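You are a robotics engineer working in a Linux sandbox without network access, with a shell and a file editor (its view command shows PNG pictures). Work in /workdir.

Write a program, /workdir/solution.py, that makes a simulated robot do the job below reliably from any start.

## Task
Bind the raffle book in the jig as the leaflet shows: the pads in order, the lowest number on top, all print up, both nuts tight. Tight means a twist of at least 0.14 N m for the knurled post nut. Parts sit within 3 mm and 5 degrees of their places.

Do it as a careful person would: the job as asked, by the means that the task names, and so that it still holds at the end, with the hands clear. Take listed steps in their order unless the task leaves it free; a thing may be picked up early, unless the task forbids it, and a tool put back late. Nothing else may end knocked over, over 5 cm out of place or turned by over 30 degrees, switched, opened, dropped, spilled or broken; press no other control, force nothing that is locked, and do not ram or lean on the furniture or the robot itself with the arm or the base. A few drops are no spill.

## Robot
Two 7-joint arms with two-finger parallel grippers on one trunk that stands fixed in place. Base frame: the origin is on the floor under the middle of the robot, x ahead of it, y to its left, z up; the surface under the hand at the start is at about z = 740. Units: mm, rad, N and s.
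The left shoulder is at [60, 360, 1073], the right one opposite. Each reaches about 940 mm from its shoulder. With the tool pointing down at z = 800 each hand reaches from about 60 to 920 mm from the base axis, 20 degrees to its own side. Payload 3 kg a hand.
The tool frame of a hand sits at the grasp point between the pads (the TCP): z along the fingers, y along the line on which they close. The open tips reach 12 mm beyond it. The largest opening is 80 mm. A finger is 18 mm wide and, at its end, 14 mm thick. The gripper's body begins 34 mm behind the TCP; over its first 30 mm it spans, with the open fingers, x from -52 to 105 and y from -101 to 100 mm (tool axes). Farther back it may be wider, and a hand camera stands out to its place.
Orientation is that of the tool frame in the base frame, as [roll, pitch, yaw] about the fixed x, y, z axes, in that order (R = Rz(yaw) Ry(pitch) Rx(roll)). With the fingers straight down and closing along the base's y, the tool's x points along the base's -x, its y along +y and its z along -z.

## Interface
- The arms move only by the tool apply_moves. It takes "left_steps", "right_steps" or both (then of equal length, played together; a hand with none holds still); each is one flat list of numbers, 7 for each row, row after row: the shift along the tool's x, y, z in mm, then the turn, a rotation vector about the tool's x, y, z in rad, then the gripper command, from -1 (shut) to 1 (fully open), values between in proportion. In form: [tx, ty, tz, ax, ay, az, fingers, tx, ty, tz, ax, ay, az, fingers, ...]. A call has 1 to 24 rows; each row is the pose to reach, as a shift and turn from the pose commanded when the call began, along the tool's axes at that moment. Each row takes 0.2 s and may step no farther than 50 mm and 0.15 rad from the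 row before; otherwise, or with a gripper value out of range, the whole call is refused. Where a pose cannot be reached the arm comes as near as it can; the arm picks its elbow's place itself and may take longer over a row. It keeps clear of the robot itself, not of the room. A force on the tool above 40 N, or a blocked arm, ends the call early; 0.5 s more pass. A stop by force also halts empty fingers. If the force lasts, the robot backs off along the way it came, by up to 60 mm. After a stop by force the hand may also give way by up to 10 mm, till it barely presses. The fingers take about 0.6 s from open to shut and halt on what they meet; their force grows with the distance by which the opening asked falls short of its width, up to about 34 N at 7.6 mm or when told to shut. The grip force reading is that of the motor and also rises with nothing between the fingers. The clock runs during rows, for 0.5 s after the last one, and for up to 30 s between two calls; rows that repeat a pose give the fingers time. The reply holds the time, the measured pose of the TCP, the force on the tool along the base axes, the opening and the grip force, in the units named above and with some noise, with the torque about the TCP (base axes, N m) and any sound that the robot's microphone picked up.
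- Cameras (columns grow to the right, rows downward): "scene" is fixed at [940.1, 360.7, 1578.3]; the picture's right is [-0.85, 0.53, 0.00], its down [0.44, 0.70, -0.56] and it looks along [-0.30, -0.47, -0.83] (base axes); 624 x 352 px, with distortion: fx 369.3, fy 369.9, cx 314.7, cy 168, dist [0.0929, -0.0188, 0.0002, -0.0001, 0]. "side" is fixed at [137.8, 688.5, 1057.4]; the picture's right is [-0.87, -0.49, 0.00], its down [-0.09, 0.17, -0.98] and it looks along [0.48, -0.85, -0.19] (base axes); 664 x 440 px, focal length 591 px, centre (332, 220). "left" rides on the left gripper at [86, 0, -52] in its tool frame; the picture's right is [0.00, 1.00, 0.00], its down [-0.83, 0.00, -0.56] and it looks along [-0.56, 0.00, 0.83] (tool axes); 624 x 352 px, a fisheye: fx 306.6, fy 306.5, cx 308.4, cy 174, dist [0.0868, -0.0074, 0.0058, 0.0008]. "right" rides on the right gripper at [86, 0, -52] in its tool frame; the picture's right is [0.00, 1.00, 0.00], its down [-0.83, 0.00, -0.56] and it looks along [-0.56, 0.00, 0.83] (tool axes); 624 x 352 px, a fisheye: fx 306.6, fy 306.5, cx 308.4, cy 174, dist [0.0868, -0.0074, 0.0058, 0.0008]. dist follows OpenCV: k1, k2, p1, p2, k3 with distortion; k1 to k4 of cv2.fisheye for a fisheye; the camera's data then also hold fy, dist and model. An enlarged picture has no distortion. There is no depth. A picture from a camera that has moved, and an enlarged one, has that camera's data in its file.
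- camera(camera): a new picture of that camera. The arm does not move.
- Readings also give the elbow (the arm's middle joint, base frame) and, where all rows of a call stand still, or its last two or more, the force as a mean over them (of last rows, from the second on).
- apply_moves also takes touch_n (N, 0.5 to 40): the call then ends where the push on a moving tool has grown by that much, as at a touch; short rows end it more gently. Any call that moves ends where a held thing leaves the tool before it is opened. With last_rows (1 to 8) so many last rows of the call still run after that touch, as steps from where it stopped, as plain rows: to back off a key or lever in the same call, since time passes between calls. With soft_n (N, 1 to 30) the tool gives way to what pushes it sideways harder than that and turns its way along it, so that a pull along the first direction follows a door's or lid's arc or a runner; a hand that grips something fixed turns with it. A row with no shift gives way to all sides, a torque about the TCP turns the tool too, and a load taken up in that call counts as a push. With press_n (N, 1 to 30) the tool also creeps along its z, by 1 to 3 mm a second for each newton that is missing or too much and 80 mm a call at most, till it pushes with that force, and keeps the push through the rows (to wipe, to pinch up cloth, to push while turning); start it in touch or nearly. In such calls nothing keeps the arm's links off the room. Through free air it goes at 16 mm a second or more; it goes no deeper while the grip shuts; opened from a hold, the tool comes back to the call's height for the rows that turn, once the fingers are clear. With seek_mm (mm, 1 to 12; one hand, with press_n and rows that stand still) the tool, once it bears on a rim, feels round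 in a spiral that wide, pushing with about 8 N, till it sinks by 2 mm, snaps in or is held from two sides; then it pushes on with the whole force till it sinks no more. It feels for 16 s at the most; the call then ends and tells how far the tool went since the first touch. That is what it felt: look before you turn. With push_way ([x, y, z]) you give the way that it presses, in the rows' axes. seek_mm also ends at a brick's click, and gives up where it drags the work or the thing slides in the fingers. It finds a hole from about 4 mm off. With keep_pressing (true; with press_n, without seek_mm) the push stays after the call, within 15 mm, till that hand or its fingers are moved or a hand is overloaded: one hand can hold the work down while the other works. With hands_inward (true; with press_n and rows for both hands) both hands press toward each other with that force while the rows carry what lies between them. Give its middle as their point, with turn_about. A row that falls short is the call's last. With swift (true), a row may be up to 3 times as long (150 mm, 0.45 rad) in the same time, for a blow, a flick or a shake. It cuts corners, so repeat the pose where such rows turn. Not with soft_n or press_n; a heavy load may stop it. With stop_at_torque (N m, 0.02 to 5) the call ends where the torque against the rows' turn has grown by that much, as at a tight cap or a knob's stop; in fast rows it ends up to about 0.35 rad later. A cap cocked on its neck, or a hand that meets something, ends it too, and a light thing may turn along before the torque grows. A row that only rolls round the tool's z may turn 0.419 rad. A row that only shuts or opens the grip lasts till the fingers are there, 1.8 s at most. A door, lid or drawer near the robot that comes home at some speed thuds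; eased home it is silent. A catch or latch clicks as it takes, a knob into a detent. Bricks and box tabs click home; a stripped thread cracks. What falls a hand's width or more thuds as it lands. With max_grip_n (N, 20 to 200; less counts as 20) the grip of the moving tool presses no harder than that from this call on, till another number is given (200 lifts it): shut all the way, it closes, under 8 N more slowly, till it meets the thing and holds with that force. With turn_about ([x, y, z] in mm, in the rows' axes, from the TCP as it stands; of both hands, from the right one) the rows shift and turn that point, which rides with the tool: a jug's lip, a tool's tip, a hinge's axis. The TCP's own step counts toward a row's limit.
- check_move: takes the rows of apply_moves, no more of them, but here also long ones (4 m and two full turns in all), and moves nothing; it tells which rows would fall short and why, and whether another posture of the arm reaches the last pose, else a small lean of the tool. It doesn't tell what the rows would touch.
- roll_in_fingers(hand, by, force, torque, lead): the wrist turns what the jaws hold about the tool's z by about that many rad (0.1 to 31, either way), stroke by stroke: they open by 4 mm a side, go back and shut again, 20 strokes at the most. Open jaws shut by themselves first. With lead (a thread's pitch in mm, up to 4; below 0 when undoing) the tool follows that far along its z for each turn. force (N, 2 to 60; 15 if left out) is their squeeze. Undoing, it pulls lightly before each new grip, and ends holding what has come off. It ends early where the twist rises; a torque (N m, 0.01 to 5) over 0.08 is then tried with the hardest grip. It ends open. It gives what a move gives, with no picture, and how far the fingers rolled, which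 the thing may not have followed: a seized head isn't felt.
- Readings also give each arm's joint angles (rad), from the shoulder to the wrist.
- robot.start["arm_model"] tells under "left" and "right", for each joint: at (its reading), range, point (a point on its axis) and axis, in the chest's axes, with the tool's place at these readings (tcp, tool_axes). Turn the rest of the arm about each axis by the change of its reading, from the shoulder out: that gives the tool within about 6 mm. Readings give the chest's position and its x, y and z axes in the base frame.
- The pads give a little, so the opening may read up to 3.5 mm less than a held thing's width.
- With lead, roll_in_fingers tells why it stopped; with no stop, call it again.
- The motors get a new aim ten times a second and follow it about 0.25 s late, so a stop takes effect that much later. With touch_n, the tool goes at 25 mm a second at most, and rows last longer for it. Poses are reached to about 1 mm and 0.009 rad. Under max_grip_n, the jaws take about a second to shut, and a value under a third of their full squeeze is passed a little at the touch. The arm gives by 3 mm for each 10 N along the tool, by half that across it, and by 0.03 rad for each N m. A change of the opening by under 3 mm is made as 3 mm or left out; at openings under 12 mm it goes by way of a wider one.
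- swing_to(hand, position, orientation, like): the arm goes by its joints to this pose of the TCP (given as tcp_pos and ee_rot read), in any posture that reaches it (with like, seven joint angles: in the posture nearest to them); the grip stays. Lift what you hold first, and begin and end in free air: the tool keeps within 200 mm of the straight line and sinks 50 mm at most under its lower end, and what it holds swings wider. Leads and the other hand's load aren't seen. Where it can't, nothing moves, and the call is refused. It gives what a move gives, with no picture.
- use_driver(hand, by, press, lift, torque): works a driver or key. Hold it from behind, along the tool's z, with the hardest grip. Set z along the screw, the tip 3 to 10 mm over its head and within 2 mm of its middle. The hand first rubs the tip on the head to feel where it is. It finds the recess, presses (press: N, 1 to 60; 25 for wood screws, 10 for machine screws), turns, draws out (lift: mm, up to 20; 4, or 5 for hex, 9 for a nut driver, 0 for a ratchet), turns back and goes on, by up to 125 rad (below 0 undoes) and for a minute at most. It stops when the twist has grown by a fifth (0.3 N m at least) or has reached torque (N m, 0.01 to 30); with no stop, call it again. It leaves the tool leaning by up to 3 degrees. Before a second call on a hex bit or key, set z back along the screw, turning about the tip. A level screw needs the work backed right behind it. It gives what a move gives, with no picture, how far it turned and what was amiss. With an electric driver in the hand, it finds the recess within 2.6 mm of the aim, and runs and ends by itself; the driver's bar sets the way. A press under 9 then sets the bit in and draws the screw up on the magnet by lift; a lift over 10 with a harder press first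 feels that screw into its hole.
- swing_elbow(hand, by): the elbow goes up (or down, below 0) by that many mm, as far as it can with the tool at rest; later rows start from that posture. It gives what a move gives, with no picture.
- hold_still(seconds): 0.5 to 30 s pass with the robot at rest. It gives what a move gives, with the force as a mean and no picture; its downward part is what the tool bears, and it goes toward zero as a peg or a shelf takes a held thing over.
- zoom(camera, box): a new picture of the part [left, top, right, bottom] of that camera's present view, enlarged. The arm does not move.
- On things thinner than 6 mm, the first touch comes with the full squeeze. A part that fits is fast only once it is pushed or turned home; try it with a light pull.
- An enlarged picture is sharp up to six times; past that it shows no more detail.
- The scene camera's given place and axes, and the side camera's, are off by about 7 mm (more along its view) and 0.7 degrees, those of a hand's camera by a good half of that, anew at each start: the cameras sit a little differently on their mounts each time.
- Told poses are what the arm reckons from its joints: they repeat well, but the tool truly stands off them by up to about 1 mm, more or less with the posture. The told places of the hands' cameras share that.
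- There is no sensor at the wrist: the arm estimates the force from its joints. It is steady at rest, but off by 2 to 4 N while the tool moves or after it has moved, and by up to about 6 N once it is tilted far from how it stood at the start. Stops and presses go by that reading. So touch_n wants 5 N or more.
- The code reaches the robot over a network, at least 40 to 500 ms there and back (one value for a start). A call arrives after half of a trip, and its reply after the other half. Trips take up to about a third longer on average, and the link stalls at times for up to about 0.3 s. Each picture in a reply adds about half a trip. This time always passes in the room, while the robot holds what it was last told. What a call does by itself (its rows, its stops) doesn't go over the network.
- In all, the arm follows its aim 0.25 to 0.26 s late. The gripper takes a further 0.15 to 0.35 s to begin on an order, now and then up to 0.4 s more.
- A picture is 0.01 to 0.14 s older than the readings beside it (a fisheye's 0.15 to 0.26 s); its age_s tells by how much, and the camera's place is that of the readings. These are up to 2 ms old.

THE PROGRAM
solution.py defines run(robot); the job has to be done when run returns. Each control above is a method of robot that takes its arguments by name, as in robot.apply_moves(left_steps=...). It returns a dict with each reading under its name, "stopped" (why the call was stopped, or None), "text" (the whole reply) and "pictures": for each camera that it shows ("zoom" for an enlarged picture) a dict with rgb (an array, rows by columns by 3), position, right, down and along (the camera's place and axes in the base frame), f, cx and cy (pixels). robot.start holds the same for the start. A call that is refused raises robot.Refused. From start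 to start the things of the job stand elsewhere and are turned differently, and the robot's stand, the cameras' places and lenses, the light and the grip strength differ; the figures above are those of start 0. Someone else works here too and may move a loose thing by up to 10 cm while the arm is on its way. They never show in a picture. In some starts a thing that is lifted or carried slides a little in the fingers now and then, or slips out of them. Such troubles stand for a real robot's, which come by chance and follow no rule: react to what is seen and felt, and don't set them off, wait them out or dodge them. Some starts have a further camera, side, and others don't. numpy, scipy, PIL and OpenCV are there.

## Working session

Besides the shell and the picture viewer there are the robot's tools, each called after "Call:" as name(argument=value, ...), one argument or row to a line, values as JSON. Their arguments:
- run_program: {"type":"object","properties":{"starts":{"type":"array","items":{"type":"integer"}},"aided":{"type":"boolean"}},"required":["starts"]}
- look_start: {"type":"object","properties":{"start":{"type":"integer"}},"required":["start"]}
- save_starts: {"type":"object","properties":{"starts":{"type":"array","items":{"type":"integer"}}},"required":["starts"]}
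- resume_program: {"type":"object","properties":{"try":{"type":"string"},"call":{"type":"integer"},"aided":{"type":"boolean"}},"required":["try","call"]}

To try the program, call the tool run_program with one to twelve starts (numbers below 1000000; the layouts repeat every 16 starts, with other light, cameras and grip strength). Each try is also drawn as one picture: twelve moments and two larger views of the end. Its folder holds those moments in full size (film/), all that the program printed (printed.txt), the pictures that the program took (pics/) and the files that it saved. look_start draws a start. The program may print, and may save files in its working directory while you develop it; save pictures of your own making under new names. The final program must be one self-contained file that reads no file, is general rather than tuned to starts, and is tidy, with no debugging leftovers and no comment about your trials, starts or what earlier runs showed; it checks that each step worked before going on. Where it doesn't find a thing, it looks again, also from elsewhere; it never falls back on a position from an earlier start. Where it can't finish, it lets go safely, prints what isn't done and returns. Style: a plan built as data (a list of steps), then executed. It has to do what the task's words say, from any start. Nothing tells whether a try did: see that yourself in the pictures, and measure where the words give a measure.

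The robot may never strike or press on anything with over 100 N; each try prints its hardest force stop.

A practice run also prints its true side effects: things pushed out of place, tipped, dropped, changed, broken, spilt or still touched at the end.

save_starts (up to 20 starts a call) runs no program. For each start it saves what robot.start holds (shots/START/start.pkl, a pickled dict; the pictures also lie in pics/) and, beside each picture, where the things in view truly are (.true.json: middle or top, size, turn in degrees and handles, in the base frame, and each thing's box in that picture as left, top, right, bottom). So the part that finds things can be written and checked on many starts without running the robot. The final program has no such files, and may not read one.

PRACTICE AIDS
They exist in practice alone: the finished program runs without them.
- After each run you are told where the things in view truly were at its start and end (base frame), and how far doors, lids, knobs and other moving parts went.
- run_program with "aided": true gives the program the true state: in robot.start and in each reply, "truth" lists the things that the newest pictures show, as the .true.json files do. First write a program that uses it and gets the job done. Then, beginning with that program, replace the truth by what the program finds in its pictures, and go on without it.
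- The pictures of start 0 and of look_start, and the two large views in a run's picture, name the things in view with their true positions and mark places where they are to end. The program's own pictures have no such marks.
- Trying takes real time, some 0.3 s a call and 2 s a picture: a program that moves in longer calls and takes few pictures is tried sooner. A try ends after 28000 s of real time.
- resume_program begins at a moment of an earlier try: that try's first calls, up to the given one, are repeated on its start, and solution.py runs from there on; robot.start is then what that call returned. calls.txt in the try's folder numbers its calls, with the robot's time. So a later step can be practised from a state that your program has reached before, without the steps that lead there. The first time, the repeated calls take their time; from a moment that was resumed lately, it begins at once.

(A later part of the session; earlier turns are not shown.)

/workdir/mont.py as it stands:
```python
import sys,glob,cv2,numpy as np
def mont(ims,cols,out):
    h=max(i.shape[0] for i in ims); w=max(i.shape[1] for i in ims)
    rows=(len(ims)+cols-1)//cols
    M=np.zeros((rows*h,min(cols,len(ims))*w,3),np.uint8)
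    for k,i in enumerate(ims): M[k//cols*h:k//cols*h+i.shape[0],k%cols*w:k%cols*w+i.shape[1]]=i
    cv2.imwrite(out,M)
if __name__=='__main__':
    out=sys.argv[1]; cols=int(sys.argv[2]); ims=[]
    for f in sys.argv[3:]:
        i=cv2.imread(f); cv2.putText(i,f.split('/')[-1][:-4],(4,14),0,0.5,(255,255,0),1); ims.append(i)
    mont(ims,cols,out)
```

Call:
run_program(
  starts=[136,137,138,139,140,141,142,143,144,145,146,147],
)

```text
start 136: the program ran to its end; ended at 1091 s after 623 calls; force stops 0; side effects: none; picture: runs/038_start136/film.png
truly, at the start (base frame, mm): back board with posts middle [480.0, -4.0, 783.0], turned 25.0 degrees; orange ticket pad middle [609.0, -377.0, 756.0], turned -69.0 degrees; blue ticket pad middle [697.0, 205.0, 756.0], turned -112.0 degrees; green ticket pad middle [527.0, -406.0, 756.0], turned -69.0 degrees; pink ticket pad middle [615.0, 234.0, 756.0], turned -108.0 degrees; yellow ticket pad middle [691.0, -348.0, 756.0], turned -72.0 degrees; white ticket pad middle [779.0, 175.0, 756.0], turned -109.0 degrees; lettered cover board middle [772.0, -318.0, 754.0], turned -70.0 degrees; clamp strip middle [736.0, -122.0, 754.0], turned -78.0 degrees; knurled post nut middle [685.0, 46.0, 746.0], turned -22.0 degrees; knurled post nut middle [594.0, 77.0, 746.0], turned -7.0 degrees; pad rest middle [649.0, -363.0, 746.0], turned -70.0 degrees; strip rest middle [736.0, -122.0, 746.0], turned -78.0 degrees; pad rest middle [655.0, 220.0, 746.0], turned -110.0 degrees
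truly, at the end (base frame, mm): back board with posts middle [605.0, -70.0, 789.0], turned -90.0 degrees; orange ticket pad middle [605.0, -70.0, 760.0], turned -91.0 degrees; blue ticket pad middle [605.0, -70.0, 768.0], turned -91.0 degrees; green ticket pad middle [605.0, -70.0, 775.0], turned -91.0 degrees; pink ticket pad middle [605.0, -70.0, 783.0], turned -91.0 degrees; yellow ticket pad middle [604.0, -70.0, 791.0], turned -90.0 degrees; white ticket pad middle [606.0, -70.0, 799.0], turned -90.0 degrees; lettered cover board middle [605.0, -70.0, 805.0], turned -90.0 degrees; clamp strip middle [622.0, -70.0, 809.0], turned -91.0 degrees; knurled post nut middle [622.0, -120.0, 818.0], turned 128.0 degrees; knurled post nut middle [623.0, -20.0, 818.0], turned -128.0 degrees; pad rest middle [649.0, -363.0, 746.0], turned -70.0 degrees; pad rest middle [655.0, 220.0, 746.0], turned -110.0 degrees
thread the pink pad on the posts: the part slipped out of the fingers
thread the pink pad on the posts: the part slipped out of the fingers

start 137: the program ran to its end; ended at 1029 s after 584 calls; force stops 0; side effects: none; picture: runs/038_start137/film.png
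truly, at the start (base frame, mm): back board with posts middle [518.0, 124.0, 789.0], turned 45.0 degrees; orange ticket pad middle [534.0, -350.0, 756.0], turned -77.0 degrees; blue ticket pad middle [717.0, 121.0, 756.0], turned -104.0 degrees; green ticket pad middle [449.0, -366.0, 756.0], turned -78.0 degrees; pink ticket pad middle [632.0, 139.0, 756.0], turned -101.0 degrees; yellow ticket pad middle [620.0, -333.0, 756.0], turned -81.0 degrees; white ticket pad middle [802.0, 103.0, 756.0], turned -101.0 degrees; lettered cover board middle [705.0, -316.0, 754.0], turned -79.0 degrees; clamp strip middle [766.0, -62.0, 754.0], turned -73.0 degrees; knurled post nut middle [484.0, -152.0, 746.0], turned -130.0 degrees; knurled post nut middle [688.0, -13.0, 746.0], turned 124.0 degrees; pad rest middle [674.0, 130.0, 746.0], turned -102.0 degrees; pad rest middle [577.0, -341.0, 746.0], turned -79.0 degrees; strip rest middle [766.0, -62.0, 746.0], turned -73.0 degrees; leaflet middle [974.0, -120.0, 873.0], turned -90.0 degrees
truly, at the end (base frame, mm): back board with posts middle [605.0, -120.0, 789.0], turned -90.0 degrees; orange ticket pad middle [605.0, -120.0, 760.0], turned -91.0 degrees; blue ticket pad middle [604.0, -120.0, 767.0], turned -91.0 degrees; green ticket pad middle [605.0, -120.0, 775.0], turned -90.0 degrees; pink ticket pad middle [605.0, -120.0, 783.0], turned -90.0 degrees; yellow ticket pad middle [605.0, -120.0, 791.0], turned -91.0 degrees; white ticket pad middle [605.0, -120.0, 799.0], turned -91.0 degrees; lettered cover board middle [604.0, -120.0, 805.0], turned -91.0 degrees; clamp strip middle [622.0, -121.0, 809.0], turned -91.0 degrees; knurled post nut middle [623.0, -71.0, 818.0], turned 162.0 degrees; knurled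 post nut middle [622.0, -171.0, 818.0], turned -26.0 degrees; pad rest middle [577.0, -341.0, 746.0], turned -79.0 degrees

start 138: the program ran to its end; ended at 971 s after 592 calls; force stops 0; side effects: none; picture: runs/038_start138/film.png
truly, at the start (base frame, mm): back board with posts middle [424.0, 308.0, 785.0], turned 174.0 degrees; orange ticket pad middle [523.0, -290.0, 756.0], turned -92.0 degrees; blue ticket pad middle [683.0, 238.0, 756.0], turned -100.0 degrees; green ticket pad middle [436.0, -284.0, 756.0], turned -93.0 degrees; pink ticket pad middle [597.0, 251.0, 756.0], turned -97.0 degrees; yellow ticket pad middle [610.0, -296.0, 756.0], turned -96.0 degrees; white ticket pad middle [769.0, 226.0, 756.0], turned -97.0 degrees; lettered cover board middle [696.0, -301.0, 754.0], turned -94.0 degrees; clamp strip middle [754.0, -87.0, 754.0], turned -63.0 degrees; knurled post nut middle [816.0, 27.0, 746.0], turned -50.0 degrees; knurled post nut middle [706.0, 44.0, 746.0], turned 87.0 degrees; pad rest middle [566.0, -293.0, 746.0], turned -94.0 degrees; pad rest middle [639.0, 244.0, 746.0], turned -98.0 degrees; strip rest middle [754.0, -87.0, 746.0], turned -63.0 degrees
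truly, at the end (base frame, mm): back board with posts middle [605.0, -20.0, 789.0], turned -90.0 degrees; orange ticket pad middle [605.0, -20.0, 760.0], turned -90.0 degrees; blue ticket pad middle [605.0, -20.0, 767.0], turned -90.0 degrees; green ticket pad middle [605.0, -20.0, 775.0], turned -90.0 degrees; pink ticket pad middle [605.0, -20.0, 783.0], turned -90.0 degrees; yellow ticket pad middle [605.0, -20.0, 791.0], turned -90.0 degrees; white ticket pad middle [605.0, -19.0, 799.0], turned -90.0 degrees; lettered cover board middle [605.0, -20.0, 805.0], turned -90.0 degrees; clamp strip middle [622.0, -20.0, 810.0], turned -90.0 degrees; knurled post nut middle [622.0, -70.0, 818.0], turned 102.0 degrees; knurled post nut middle [623.0, 30.0, 818.0], turned 24.0 degrees; pad rest middle [566.0, -293.0, 746.0], turned -94.0 degrees; pad rest middle [639.0, 244.0, 746.0], turned -98.0 degrees

start 139: the program ran to its end; ended at 1041 s after 629 calls; force stops 0; side effects: none; picture: runs/038_start139/film.png
truly, at the start (base frame, mm): back board with posts middle [493.0, 276.0, 787.0], turned -53.0 degrees; orange ticket pad middle [628.0, -252.0, 756.0], turned -93.0 degrees; blue ticket pad middle [724.0, 208.0, 756.0], turned -105.0 degrees; green ticket pad middle [542.0, -245.0, 756.0], turned -94.0 degrees; pink ticket pad middle [639.0, 227.0, 756.0], turned -101.0 degrees; yellow ticket pad middle [715.0, -260.0, 756.0], turned -97.0 degrees; white ticket pad middle [809.0, 189.0, 756.0], turned -102.0 degrees; lettered cover board middle [802.0, -267.0, 754.0], turned -95.0 degrees; clamp strip middle [756.0, -90.0, 754.0], turned -88.0 degrees; knurled post nut middle [782.0, 26.0, 746.0], turned -137.0 degrees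; knurled post nut middle [564.0, -100.0, 746.0], turned 174.0 degrees; strip rest middle [756.0, -90.0, 746.0], turned -88.0 degrees; pad rest middle [671.0, -256.0, 746.0], turned -95.0 degrees; pad rest middle [681.0, 217.0, 746.0], turned -103.0 degrees
truly, at the end (base frame, mm): back board with posts middle [655.0, -20.0, 789.0], turned -90.0 degrees; orange ticket pad middle [654.0, -20.0, 760.0], turned -90.0 degrees; blue ticket pad middle [655.0, -20.0, 767.0], turned -90.0 degrees; green ticket pad middle [655.0, -20.0, 775.0], turned -90.0 degrees; pink ticket pad middle [655.0, -20.0, 783.0], turned -90.0 degrees; yellow ticket pad middle [654.0, -20.0, 791.0], turned -90.0 degrees; white ticket pad middle [655.0, -21.0, 799.0], turned -90.0 degrees; lettered cover board middle [655.0, -20.0, 805.0], turned -90.0 degrees; clamp strip middle [673.0, -21.0, 810.0], turned -90.0 degrees; knurled post nut middle [672.0, -70.0, 818.0], turned 93.0 degrees; knurled post nut middle [673.0, 30.0, 818.0], turned 112.0 degrees; pad rest middle [671.0, -256.0, 746.0], turned -95.0 degrees; pad rest middle [681.0, 217.0, 746.0], turned -103.0 degrees

start 140: the program ran to its end; ended at 1032 s after 575 calls; force stops 0; side effects: none; picture: runs/038_start140/film.png
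truly, at the start (base frame, mm): back board with posts middle [676.0, 62.0, 785.0], turned -98.0 degrees; orange ticket pad middle [634.0, -243.0, 756.0], turned -83.0 degrees; blue ticket pad middle [599.0, 290.0, 756.0], turned -112.0 degrees; green ticket pad middle [548.0, -252.0, 756.0], turned -83.0 degrees; pink ticket pad middle [518.0, 320.0, 756.0], turned -109.0 degrees; yellow ticket pad middle [721.0, -234.0, 756.0], turned -86.0 degrees; white ticket pad middle [681.0, 259.0, 756.0], turned -109.0 degrees; lettered cover board middle [807.0, -225.0, 754.0], turned -84.0 degrees; clamp strip middle [741.0, 17.0, 754.0], turned -89.0 degrees; knurled post nut middle [789.0, -101.0, 746.0], turned -70.0 degrees; knurled post nut middle [499.0, 137.0, 746.0], turned -79.0 degrees; pad rest middle [558.0, 305.0, 746.0], turned -110.0 degrees; strip rest middle [741.0, 17.0, 746.0], turned -89.0 degrees; pad rest middle [677.0, -238.0, 746.0], turned -84.0 degrees; leaflet middle [974.0, 30.0, 873.0], turned -90.0 degrees
truly, at the end (base frame, mm): back board with posts middle [605.0, 30.0, 789.0], turned -90.0 degrees; orange ticket pad middle [605.0, 30.0, 760.0], turned -90.0 degrees; blue ticket pad middle [605.0, 31.0, 767.0], turned -91.0 degrees; green ticket pad middle [604.0, 31.0, 775.0], turned -90.0 degrees; pink ticket pad middle [605.0, 31.0, 783.0], turned -90.0 degrees; yellow ticket pad middle [604.0, 30.0, 791.0], turned -91.0 degrees; white ticket pad middle [605.0, 30.0, 799.0], turned -90.0 degrees; lettered cover board middle [605.0, 30.0, 805.0], turned -90.0 degrees; clamp strip middle [622.0, 31.0, 810.0], turned -90.0 degrees; knurled post nut middle [623.0, 80.0, 818.0], turned -135.0 degrees; knurled post nut middle [622.0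, -20.0, 818.0], turned 102.0 degrees; pad rest middle [558.0, 305.0, 746.0], turned -110.0 degrees; pad rest middle [677.0, -238.0, 746.0], turned -84.0 degrees

start 141: the program ran to its end; ended at 1002 s after 627 calls; force stops 0; side effects: none; picture: runs/038_start141/film.png
truly, at the start (base frame, mm): back board with posts middle [457.0, 145.0, 788.0], turned 121.0 degrees; orange ticket pad middle [628.0, -342.0, 756.0], turned -83.0 degrees; blue ticket pad middle [670.0, 130.0, 756.0], turned -112.0 degrees; green ticket pad middle [541.0, -351.0, 756.0], turned -83.0 degrees; pink ticket pad middle [588.0, 159.0, 756.0], turned -108.0 degrees; yellow ticket pad middle [714.0, -334.0, 756.0], turned -86.0 degrees; white ticket pad middle [752.0, 100.0, 756.0], turned -109.0 degrees; lettered cover board middle [801.0, -325.0, 754.0], turned -84.0 degrees; clamp strip middle [730.0, -143.0, 754.0], turned -108.0 degrees; knurled post nut middle [825.0, -150.0, 746.0], turned -31.0 degrees; knurled post nut middle [743.0, -30.0, 746.0], turned -114.0 degrees; pad rest middle [671.0, -338.0, 746.0], turned -84.0 degrees; strip rest middle [730.0, -143.0, 746.0], turned -108.0 degrees; pad rest middle [629.0, 144.0, 746.0], turned -110.0 degrees; leaflet middle [974.0, -120.0, 873.0], turned -90.0 degrees
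truly, at the end (base frame, mm): back board with posts middle [605.0, -120.0, 789.0], turned -90.0 degrees; orange ticket pad middle [605.0, -120.0, 760.0], turned -90.0 degrees; blue ticket pad middle [605.0, -120.0, 767.0], turned -90.0 degrees; green ticket pad middle [605.0, -121.0, 775.0], turned -90.0 degrees; pink ticket pad middle [605.0, -120.0, 783.0], turned -90.0 degrees; yellow ticket pad middle [604.0, -120.0, 791.0], turned -90.0 degrees; white ticket pad middle [604.0, -120.0, 799.0], turned -90.0 degrees; lettered cover board middle [605.0, -121.0, 805.0], turned -90.0 degrees; clamp strip middle [623.0, -120.0, 809.0], turned -90.0 degrees; knurled post nut middle [622.0, -171.0, 818.0], turned 77.0 degrees; knurled post nut middle [623.0, -71.0, 818.0], turned 125.0 degrees; pad rest middle [670.0, -338.0, 746.0], turned -84.0 degrees
lay the back board in the jig: the back board does not sit in the fingers as expected

start 142: the program ran to its end; ended at 1003 s after 615 calls; force stops 0; side effects: none; picture: runs/038_start142/film.png
truly, at the start (base frame, mm): back board with posts middle [473.0, -144.0, 783.0], turned 155.0 degrees; orange ticket pad middle [576.0, -347.0, 756.0], turned -112.0 degrees; blue ticket pad middle [712.0, 161.0, 756.0], turned -101.0 degrees; green ticket pad middle [496.0, -312.0, 756.0], turned -112.0 degrees; pink ticket pad middle [626.0, 174.0, 756.0], turned -97.0 degrees; yellow ticket pad middle [656.0, -381.0, 756.0], turned -115.0 degrees; white ticket pad middle [798.0, 148.0, 756.0], turned -98.0 degrees; lettered cover board middle [735.0, -416.0, 754.0], turned -113.0 degrees; clamp strip middle [722.0, -35.0, 754.0], turned -106.0 degrees; knurled post nut middle [432.0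, -35.0, 746.0], turned -76.0 degrees; knurled post nut middle [606.0, -196.0, 746.0], turned -121.0 degrees; pad rest middle [668.0, 167.0, 746.0], turned -99.0 degrees; pad rest middle [615.0, -364.0, 746.0], turned -113.0 degrees; strip rest middle [722.0, -35.0, 746.0], turned -106.0 degrees
truly, at the end (base frame, mm): back board with posts middle [605.0, -70.0, 789.0], turned -90.0 degrees; orange ticket pad middle [605.0, -70.0, 760.0], turned -90.0 degrees; blue ticket pad middle [605.0, -70.0, 767.0], turned -91.0 degrees; green ticket pad middle [605.0, -70.0, 775.0], turned -91.0 degrees; pink ticket pad middle [604.0, -70.0, 783.0], turned -91.0 degrees; yellow ticket pad middle [605.0, -69.0, 791.0], turned -90.0 degrees; white ticket pad middle [604.0, -70.0, 799.0], turned -90.0 degrees; lettered cover board middle [605.0, -70.0, 805.0], turned -90.0 degrees; clamp strip middle [622.0, -70.0, 809.0], turned -90.0 degrees; knurled post nut middle [622.0, -120.0, 818.0], turned 117.0 degrees; knurled post nut middle [623.0, -20.0, 818.0], turned 49.0 degrees; pad rest middle [615.0, -364.0, 746.0], turned -113.0 degrees

start 143: the program ran to its end; ended at 948 s after 565 calls; force stops 0; side effects: none; picture: runs/038_start143/film.png
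truly, at the start (base frame, mm): back board with posts middle [465.0, -98.0, 777.0], turned -4.0 degrees; orange ticket pad middle [623.0, -408.0, 756.0], turned -108.0 degrees; blue ticket pad middle [662.0, 132.0, 756.0], turned -77.0 degrees; green ticket pad middle [541.0, -379.0, 756.0], turned -109.0 degrees; pink ticket pad middle [578.0, 110.0, 756.0], turned -74.0 degrees; yellow ticket pad middle [705.0, -438.0, 756.0], turned -112.0 degrees; white ticket pad middle [746.0, 154.0, 756.0], turned -74.0 degrees; lettered cover board middle [786.0, -467.0, 754.0], turned -110.0 degrees; clamp strip middle [786.0, -173.0, 754.0], turned -108.0 degrees; knurled post nut middle [835.0, -272.0, 746.0], turned 105.0 degrees; knurled post nut middle [698.0, -149.0, 746.0], turned -73.0 degrees; pad rest middle [619.0, 121.0, 746.0], turned -75.0 degrees; strip rest middle [786.0, -173.0, 746.0], turned -108.0 degrees; pad rest middle [663.0, -423.0, 746.0], turned -110.0 degrees; leaflet middle [974.0, -170.0, 873.0], turned -90.0 degrees
truly, at the end (base frame, mm): back board with posts middle [605.0, -171.0, 789.0], turned -90.0 degrees; orange ticket pad middle [606.0, -171.0, 760.0], turned -90.0 degrees; blue ticket pad middle [605.0, -171.0, 767.0], turned -90.0 degrees; green ticket pad middle [606.0, -171.0, 775.0], turned -90.0 degrees; pink ticket pad middle [605.0, -170.0, 783.0], turned -90.0 degrees; yellow ticket pad middle [606.0, -171.0, 791.0], turned -90.0 degrees; white ticket pad middle [605.0, -170.0, 799.0], turned -90.0 degrees; lettered cover board middle [605.0, -170.0, 805.0], turned -90.0 degrees; clamp strip middle [622.0, -171.0, 809.0], turned -90.0 degrees; knurled post nut middle [623.0, -221.0, 818.0], turned -34.0 degrees;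 knurled post nut middle [623.0, -121.0, 818.0], turned 80.0 degrees; pad rest middle [663.0, -423.0, 746.0], turned -110.0 degrees

start 144: the program ran to its end; ended at 907 s after 567 calls; force stops 0; side effects: none; picture: runs/038_start144/film.png
truly, at the start (base frame, mm): back board with posts middle [462.0, -140.0, 777.0], turned 177.0 degrees; orange ticket pad middle [520.0, -386.0, 756.0], turned -78.0 degrees; blue ticket pad middle [719.0, 139.0, 756.0], turned -113.0 degrees; green ticket pad middle [434.0, -402.0, 756.0], turned -78.0 degrees; pink ticket pad middle [638.0, 170.0, 756.0], turned -109.0 degrees; yellow ticket pad middle [605.0, -370.0, 756.0], turned -81.0 degrees; white ticket pad middle [801.0, 108.0, 756.0], turned -110.0 degrees; lettered cover board middle [690.0, -353.0, 754.0], turned -79.0 degrees; clamp strip middle [786.0, -100.0, 754.0], turned -88.0 degrees; knurled post nut middle [692.0, -114.0, 746.0], turned 129.0 degrees; knurled post nut middle [717.0, -21.0, 746.0], turned 77.0 degrees; pad rest middle [562.0, -378.0, 746.0], turned -79.0 degrees; pad rest middle [678.0, 155.0, 746.0], turned -111.0 degrees; strip rest middle [786.0, -100.0, 746.0], turned -88.0 degrees; leaflet middle [974.0, -120.0, 873.0], turned -90.0 degrees
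truly, at the end (base frame, mm): back board with posts middle [605.0, -121.0, 789.0], turned -90.0 degrees; orange ticket pad middle [605.0, -121.0, 760.0], turned -90.0 degrees; blue ticket pad middle [604.0, -120.0, 768.0], turned -90.0 degrees; green ticket pad middle [605.0, -120.0, 775.0], turned -90.0 degrees; pink ticket pad middle [605.0, -120.0, 783.0], turned -90.0 degrees; yellow ticket pad middle [605.0, -121.0, 791.0], turned -90.0 degrees; white ticket pad middle [605.0, -121.0, 799.0], turned -90.0 degrees; lettered cover board middle [605.0, -120.0, 805.0], turned -90.0 degrees; clamp strip middle [622.0, -121.0, 809.0], turned -90.0 degrees; knurled post nut middle [623.0, -71.0, 818.0], turned -91.0 degrees; knurled post nut middle [622.0, -171.0, 818.0], turned -131.0 degrees; pad rest middle [562.0, -378.0, 746.0], turned -79.0 degrees

start 145: the program ran to its end; ended at 969 s after 621 calls; force stops 0; side effects: none; picture: runs/038_start145/film.png
truly, at the start (base frame, mm): back board with posts middle [456.0, 78.0, 785.0], turned 33.0 degrees; orange ticket pad middle [600.0, -406.0, 756.0], turned -81.0 degrees; blue ticket pad middle [695.0, 154.0, 756.0], turned -93.0 degrees; green ticket pad middle [514.0, -417.0, 756.0], turned -82.0 degrees; pink ticket pad middle [608.0, 156.0, 756.0], turned -90.0 degrees; yellow ticket pad middle [687.0, -395.0, 756.0], turned -85.0 degrees; white ticket pad middle [782.0, 152.0, 756.0], turned -90.0 degrees; lettered cover board middle [773.0, -385.0, 754.0], turned -83.0 degrees; clamp strip middle [743.0, -149.0, 754.0], turned -80.0 degrees; knurled post nut middle [730.0, -45.0, 746.0], turned -29.0 degrees; knurled post nut middle [488.0, -126.0, 746.0], turned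 -44.0 degrees; strip rest middle [743.0, -149.0, 746.0], turned -80.0 degrees; pad rest middle [643.0, -401.0, 746.0], turned -83.0 degrees; pad rest middle [651.0, 155.0, 746.0], turned -91.0 degrees; leaflet middle [974.0, -120.0, 873.0], turned -90.0 degrees
truly, at the end (base frame, mm): back board with posts middle [605.0, -120.0, 789.0], turned -90.0 degrees; orange ticket pad middle [605.0, -120.0, 760.0], turned -90.0 degrees; blue ticket pad middle [605.0, -120.0, 767.0], turned -91.0 degrees; green ticket pad middle [605.0, -120.0, 775.0], turned -90.0 degrees; pink ticket pad middle [605.0, -120.0, 783.0], turned -90.0 degrees; yellow ticket pad middle [605.0, -120.0, 791.0], turned -90.0 degrees; white ticket pad middle [605.0, -120.0, 799.0], turned -91.0 degrees; lettered cover board middle [605.0, -119.0, 805.0], turned -91.0 degrees; clamp strip middle [622.0, -120.0, 810.0], turned -90.0 degrees; knurled post nut middle [623.0, -70.0, 818.0], turned -139.0 degrees; knurled post nut middle [622.0, -170.0, 818.0], turned -161.0 degrees; pad rest middle [643.0, -401.0, 746.0], turned -83.0 degrees

start 146: the program ran to its end; ended at 973 s after 592 calls; force stops 0; side effects: none; picture: runs/038_start146/film.png
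truly, at the start (base frame, mm): back board with posts middle [377.0, 231.0, 784.0], turned 156.0 degrees; orange ticket pad middle [535.0, -372.0, 756.0], turned -81.0 degrees; blue ticket pad middle [602.0, 147.0, 756.0], turned -92.0 degrees; green ticket pad middle [449.0, -383.0, 756.0], turned -82.0 degrees; pink ticket pad middle [515.0, 146.0, 756.0], turned -88.0 degrees; yellow ticket pad middle [621.0, -361.0, 756.0], turned -85.0 degrees; white ticket pad middle [689.0, 147.0, 756.0], turned -89.0 degrees; lettered cover board middle [708.0, -350.0, 754.0], turned -83.0 degrees; clamp strip middle [773.0, -111.0, 754.0], turned -103.0 degrees; knurled post nut middle [706.0, 16.0, 746.0], turned 12.0 degrees; knurled post nut middle [502.0, -146.0, 746.0], turned 20.0 degrees; pad rest middle [558.0, 147.0, 746.0], turned -90.0 degrees; pad rest middle [578.0, -366.0, 746.0], turned -83.0 degrees; strip rest middle [773.0, -111.0, 746.0], turned -103.0 degrees
truly, at the end (base frame, mm): back board with posts middle [605.0, -121.0, 789.0], turned -90.0 degrees; orange ticket pad middle [605.0, -121.0, 760.0], turned -91.0 degrees; blue ticket pad middle [605.0, -121.0, 767.0], turned -91.0 degrees; green ticket pad middle [604.0, -121.0, 775.0], turned -91.0 degrees; pink ticket pad middle [605.0, -120.0, 783.0], turned -91.0 degrees; yellow ticket pad middle [604.0, -121.0, 791.0], turned -91.0 degrees; white ticket pad middle [605.0, -120.0, 799.0], turned -90.0 degrees; lettered cover board middle [605.0, -121.0, 805.0], turned -91.0 degrees; clamp strip middle [622.0, -121.0, 809.0], turned -90.0 degrees; knurled post nut middle [623.0, -71.0, 818.0], turned -125.0 degrees; knurled post nut middle [622.0, -171.0, 818.0], turned -147.0 degrees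; pad rest middle [578.0, -366.0, 746.0], turned -83.0 degrees; pad rest middle [558.0, 147.0, 746.0], turned -90.0 degrees
thread the pink pad on the posts: the part slipped out of the fingers

start 147: the program ran to its end; ended at 951 s after 568 calls; force stops 0; side effects: none; picture: runs/038_start147/film.png
truly, at the start (base frame, mm): back board with posts middle [402.0, 122.0, 783.0], turned 53.0 degrees; orange ticket pad middle [621.0, -371.0, 756.0], turned -83.0 degrees; blue ticket pad middle [666.0, 170.0, 756.0], turned -84.0 degrees; green ticket pad middle [535.0, -379.0, 756.0], turned -84.0 degrees; pink ticket pad middle [580.0, 158.0, 756.0], turned -80.0 degrees; yellow ticket pad middle [708.0, -364.0, 756.0], turned -87.0 degrees; white ticket pad middle [752.0, 183.0, 756.0], turned -81.0 degrees; lettered cover board middle [795.0, -356.0, 754.0], turned -85.0 degrees; clamp strip middle [727.0, -26.0, 754.0], turned -100.0 degrees; knurled post nut middle [819.0, -174.0, 746.0], turned 123.0 degrees; knurled post nut middle [512.0, -37.0, 746.0], turned -11.0 degrees; pad rest middle [622.0, 164.0, 746.0], turned -82.0 degrees; strip rest middle [727.0, -26.0, 746.0], turned -100.0 degrees; pad rest middle [664.0, -368.0, 746.0], turned -85.0 degrees; leaflet middle [974.0, -120.0, 873.0], turned -90.0 degrees
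truly, at the end (base frame, mm): back board with posts middle [605.0, -120.0, 789.0], turned -90.0 degrees; orange ticket pad middle [605.0, -120.0, 760.0], turned -90.0 degrees; blue ticket pad middle [604.0, -120.0, 767.0], turned -91.0 degrees; green ticket pad middle [605.0, -121.0, 775.0], turned -90.0 degrees; pink ticket pad middle [605.0, -120.0, 783.0], turned -90.0 degrees; yellow ticket pad middle [605.0, -120.0, 791.0], turned -90.0 degrees; white ticket pad middle [605.0, -119.0, 799.0], turned -91.0 degrees; lettered cover board middle [605.0, -120.0, 805.0], turned -90.0 degrees; clamp strip middle [622.0, -120.0, 809.0], turned -90.0 degrees; knurled post nut middle [623.0, -70.0, 818.0], turned 67.0 degrees; knurled post nut middle [622.0, -170.0, 818.0], turned 121.0 degrees; pad rest middle [664.0, -368.0, 746.0], turned -85.0 degrees; pad rest middle [622.0, 164.0, 746.0], turned -82.0 degrees
```

View /workdir/runs/038_start136/film.png

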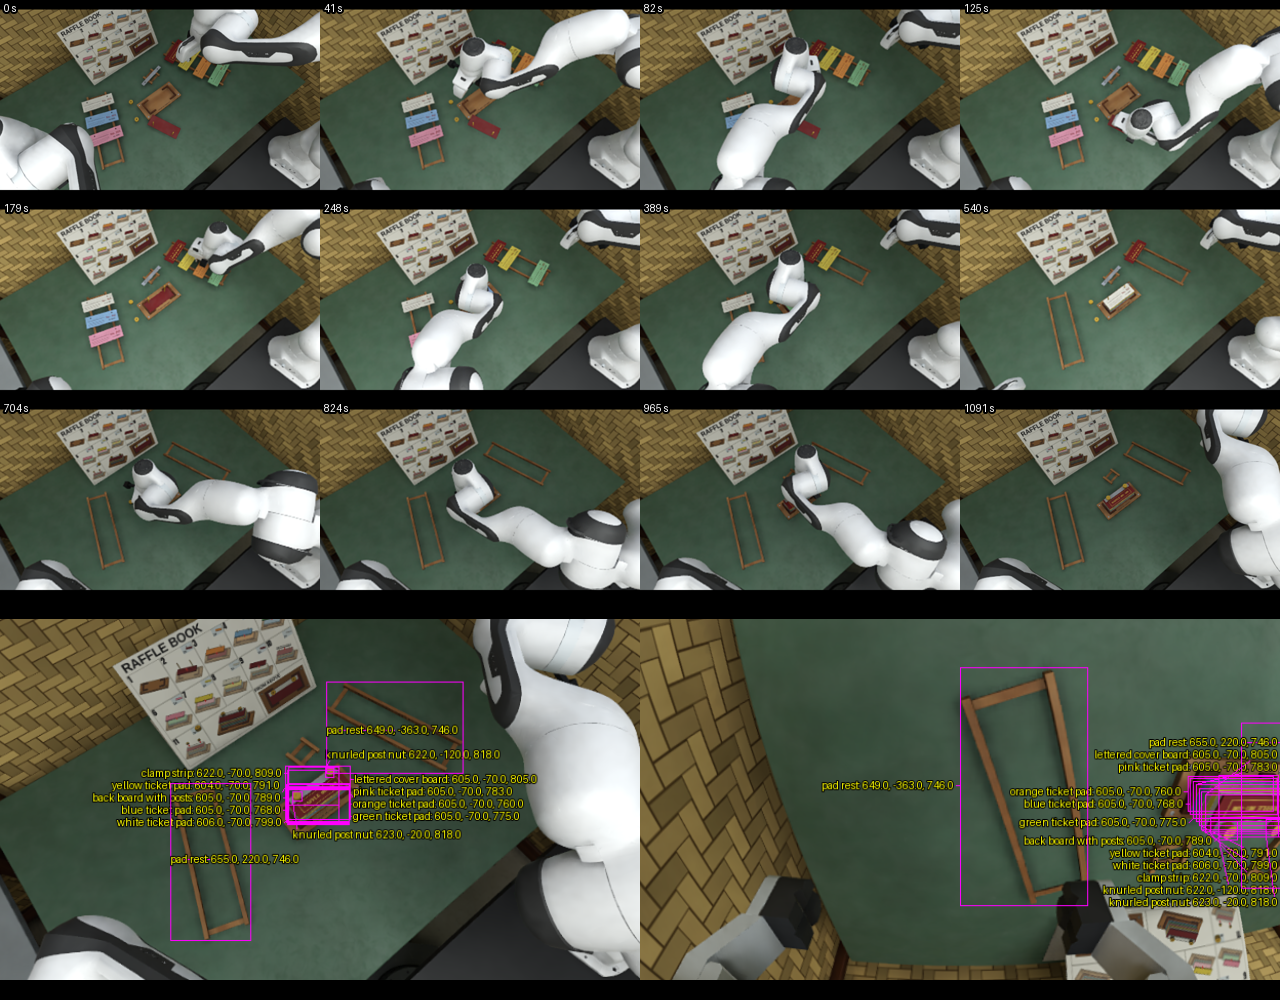

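```bash
cd /workdir && ls runs/038_start141 runs/038_start141/pics | head -70 | tr '\n' ' '; sed -n 44,100p runs/038_start141/calls.txt | cut -c1-170
```

```text
runs/038_start141: calls.txt film film.png pics printed.txt solution.py  runs/038_start141/pics: 000_left.json 000_left.png 000_right.json 000_right.png 000_scene.json 000_scene.png 000_side.json 000_side.png 004_zoom.json 004_zoom.png 008_zoom.json 008_zoom.png 010_zoom.json 010_zoom.png 012_zoom.json 012_zoom.png 015_zoom.json 015_zoom.png 017_zoom.json 017_zoom.png 020_zoom.json 020_zoom.png 024_zoom.json 024_zoom.png 027_zoom.json 027_zoom.png 030_zoom.json 030_zoom.png 036_zoom.json 036_zoom.png 038_zoom.json 038_zoom.png 040_zoom.json 040_zoom.png 043_zoom.json 043_zoom.png 045_zoom.json 045_zoom.png 049_zoom.json 049_zoom.png 052_zoom.json 052_zoom.png 055_zoom.json 055_zoom.png 061_zoom.json 061_zoom.png 065_zoom.json 065_zoom.png 069_zoom.json 069_zoom.png 075_zoom.json 075_zoom.png 086_zoom.json 086_zoom.png 100_zoom.json 100_zoom.png 104_zoom.json 104_zoom.png 108_zoom.json 108_zoom.png 118_zoom.json 44 81.5 s zoom
45 83.2 s apply_moves
46 87.4 s apply_moves
47 92.5 s apply_moves
48 92.6 s zoom
49 99.8 s apply_moves
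50 102.9 s apply_moves
51 103.0 s zoom
52 107.2 s apply_moves
53 108.2 s apply_moves
54 108.3 s zoom
55 109.3 s apply_moves
56 110.8 s apply_moves
57 115.8 s apply_moves
58 116.8 s apply_moves
59 116.9 s zoom
60 118.2 s apply_moves
61 120.2 s apply_moves
62 121.8 s apply_moves
63 122.8 s apply_moves
64 124.2 s apply_moves
65 125.6 s apply_moves
66 126.5 s apply_moves
67 131.6 s apply_moves
68 131.6 s zoom
69 133.2 s apply_moves
70 134.9 s apply_moves
71 135.9 s apply_moves
72 137.4 s apply_moves
73 138.4 s apply_moves
74 139.8 s apply_moves
75 141.0 s apply_moves
76 142.2 s apply_moves
77 146.3 s apply_moves
78 147.3 s apply_moves
79 151.8 s apply_moves
80 151.9 s zoom
81 157.5 s apply_moves
82 158.4 s apply_moves
83 158.5 s zoom
84 160.1 s apply_moves
85 161.7 s apply_moves
86 162.7 s apply_moves
87 162.8 s zoom
88 164.1 s apply_moves
89 166.1 s apply_moves
90 167.7 s apply_moves
91 168.7 s apply_moves
92 170.1 s apply_moves
93 171.4 s apply_moves
94 172.4 s apply_moves
95 174.0 s apply_moves
96 174.1 s zoom
97 175.6 s apply_moves
98 175.7 s zoom
99 176.8 s apply_moves
100 178.8 s apply_moves
```

```bash
cd /workdir && P=runs/038_start141/pics; python mont.py v/a.png 3 $P/065_zoom.png $P/069_zoom.png $P/075_zoom.png $P/086_zoom.png $P/100_zoom.png $P/104_zoom.png && python -c "
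import cv2;i=cv2.imread('v/a.png');cv2.imwrite('v/a.png',cv2.resize(i,None,fx=.7,fy=.7,interpolation=cv2.INTER_AREA))"
```

```text
(no output)
```

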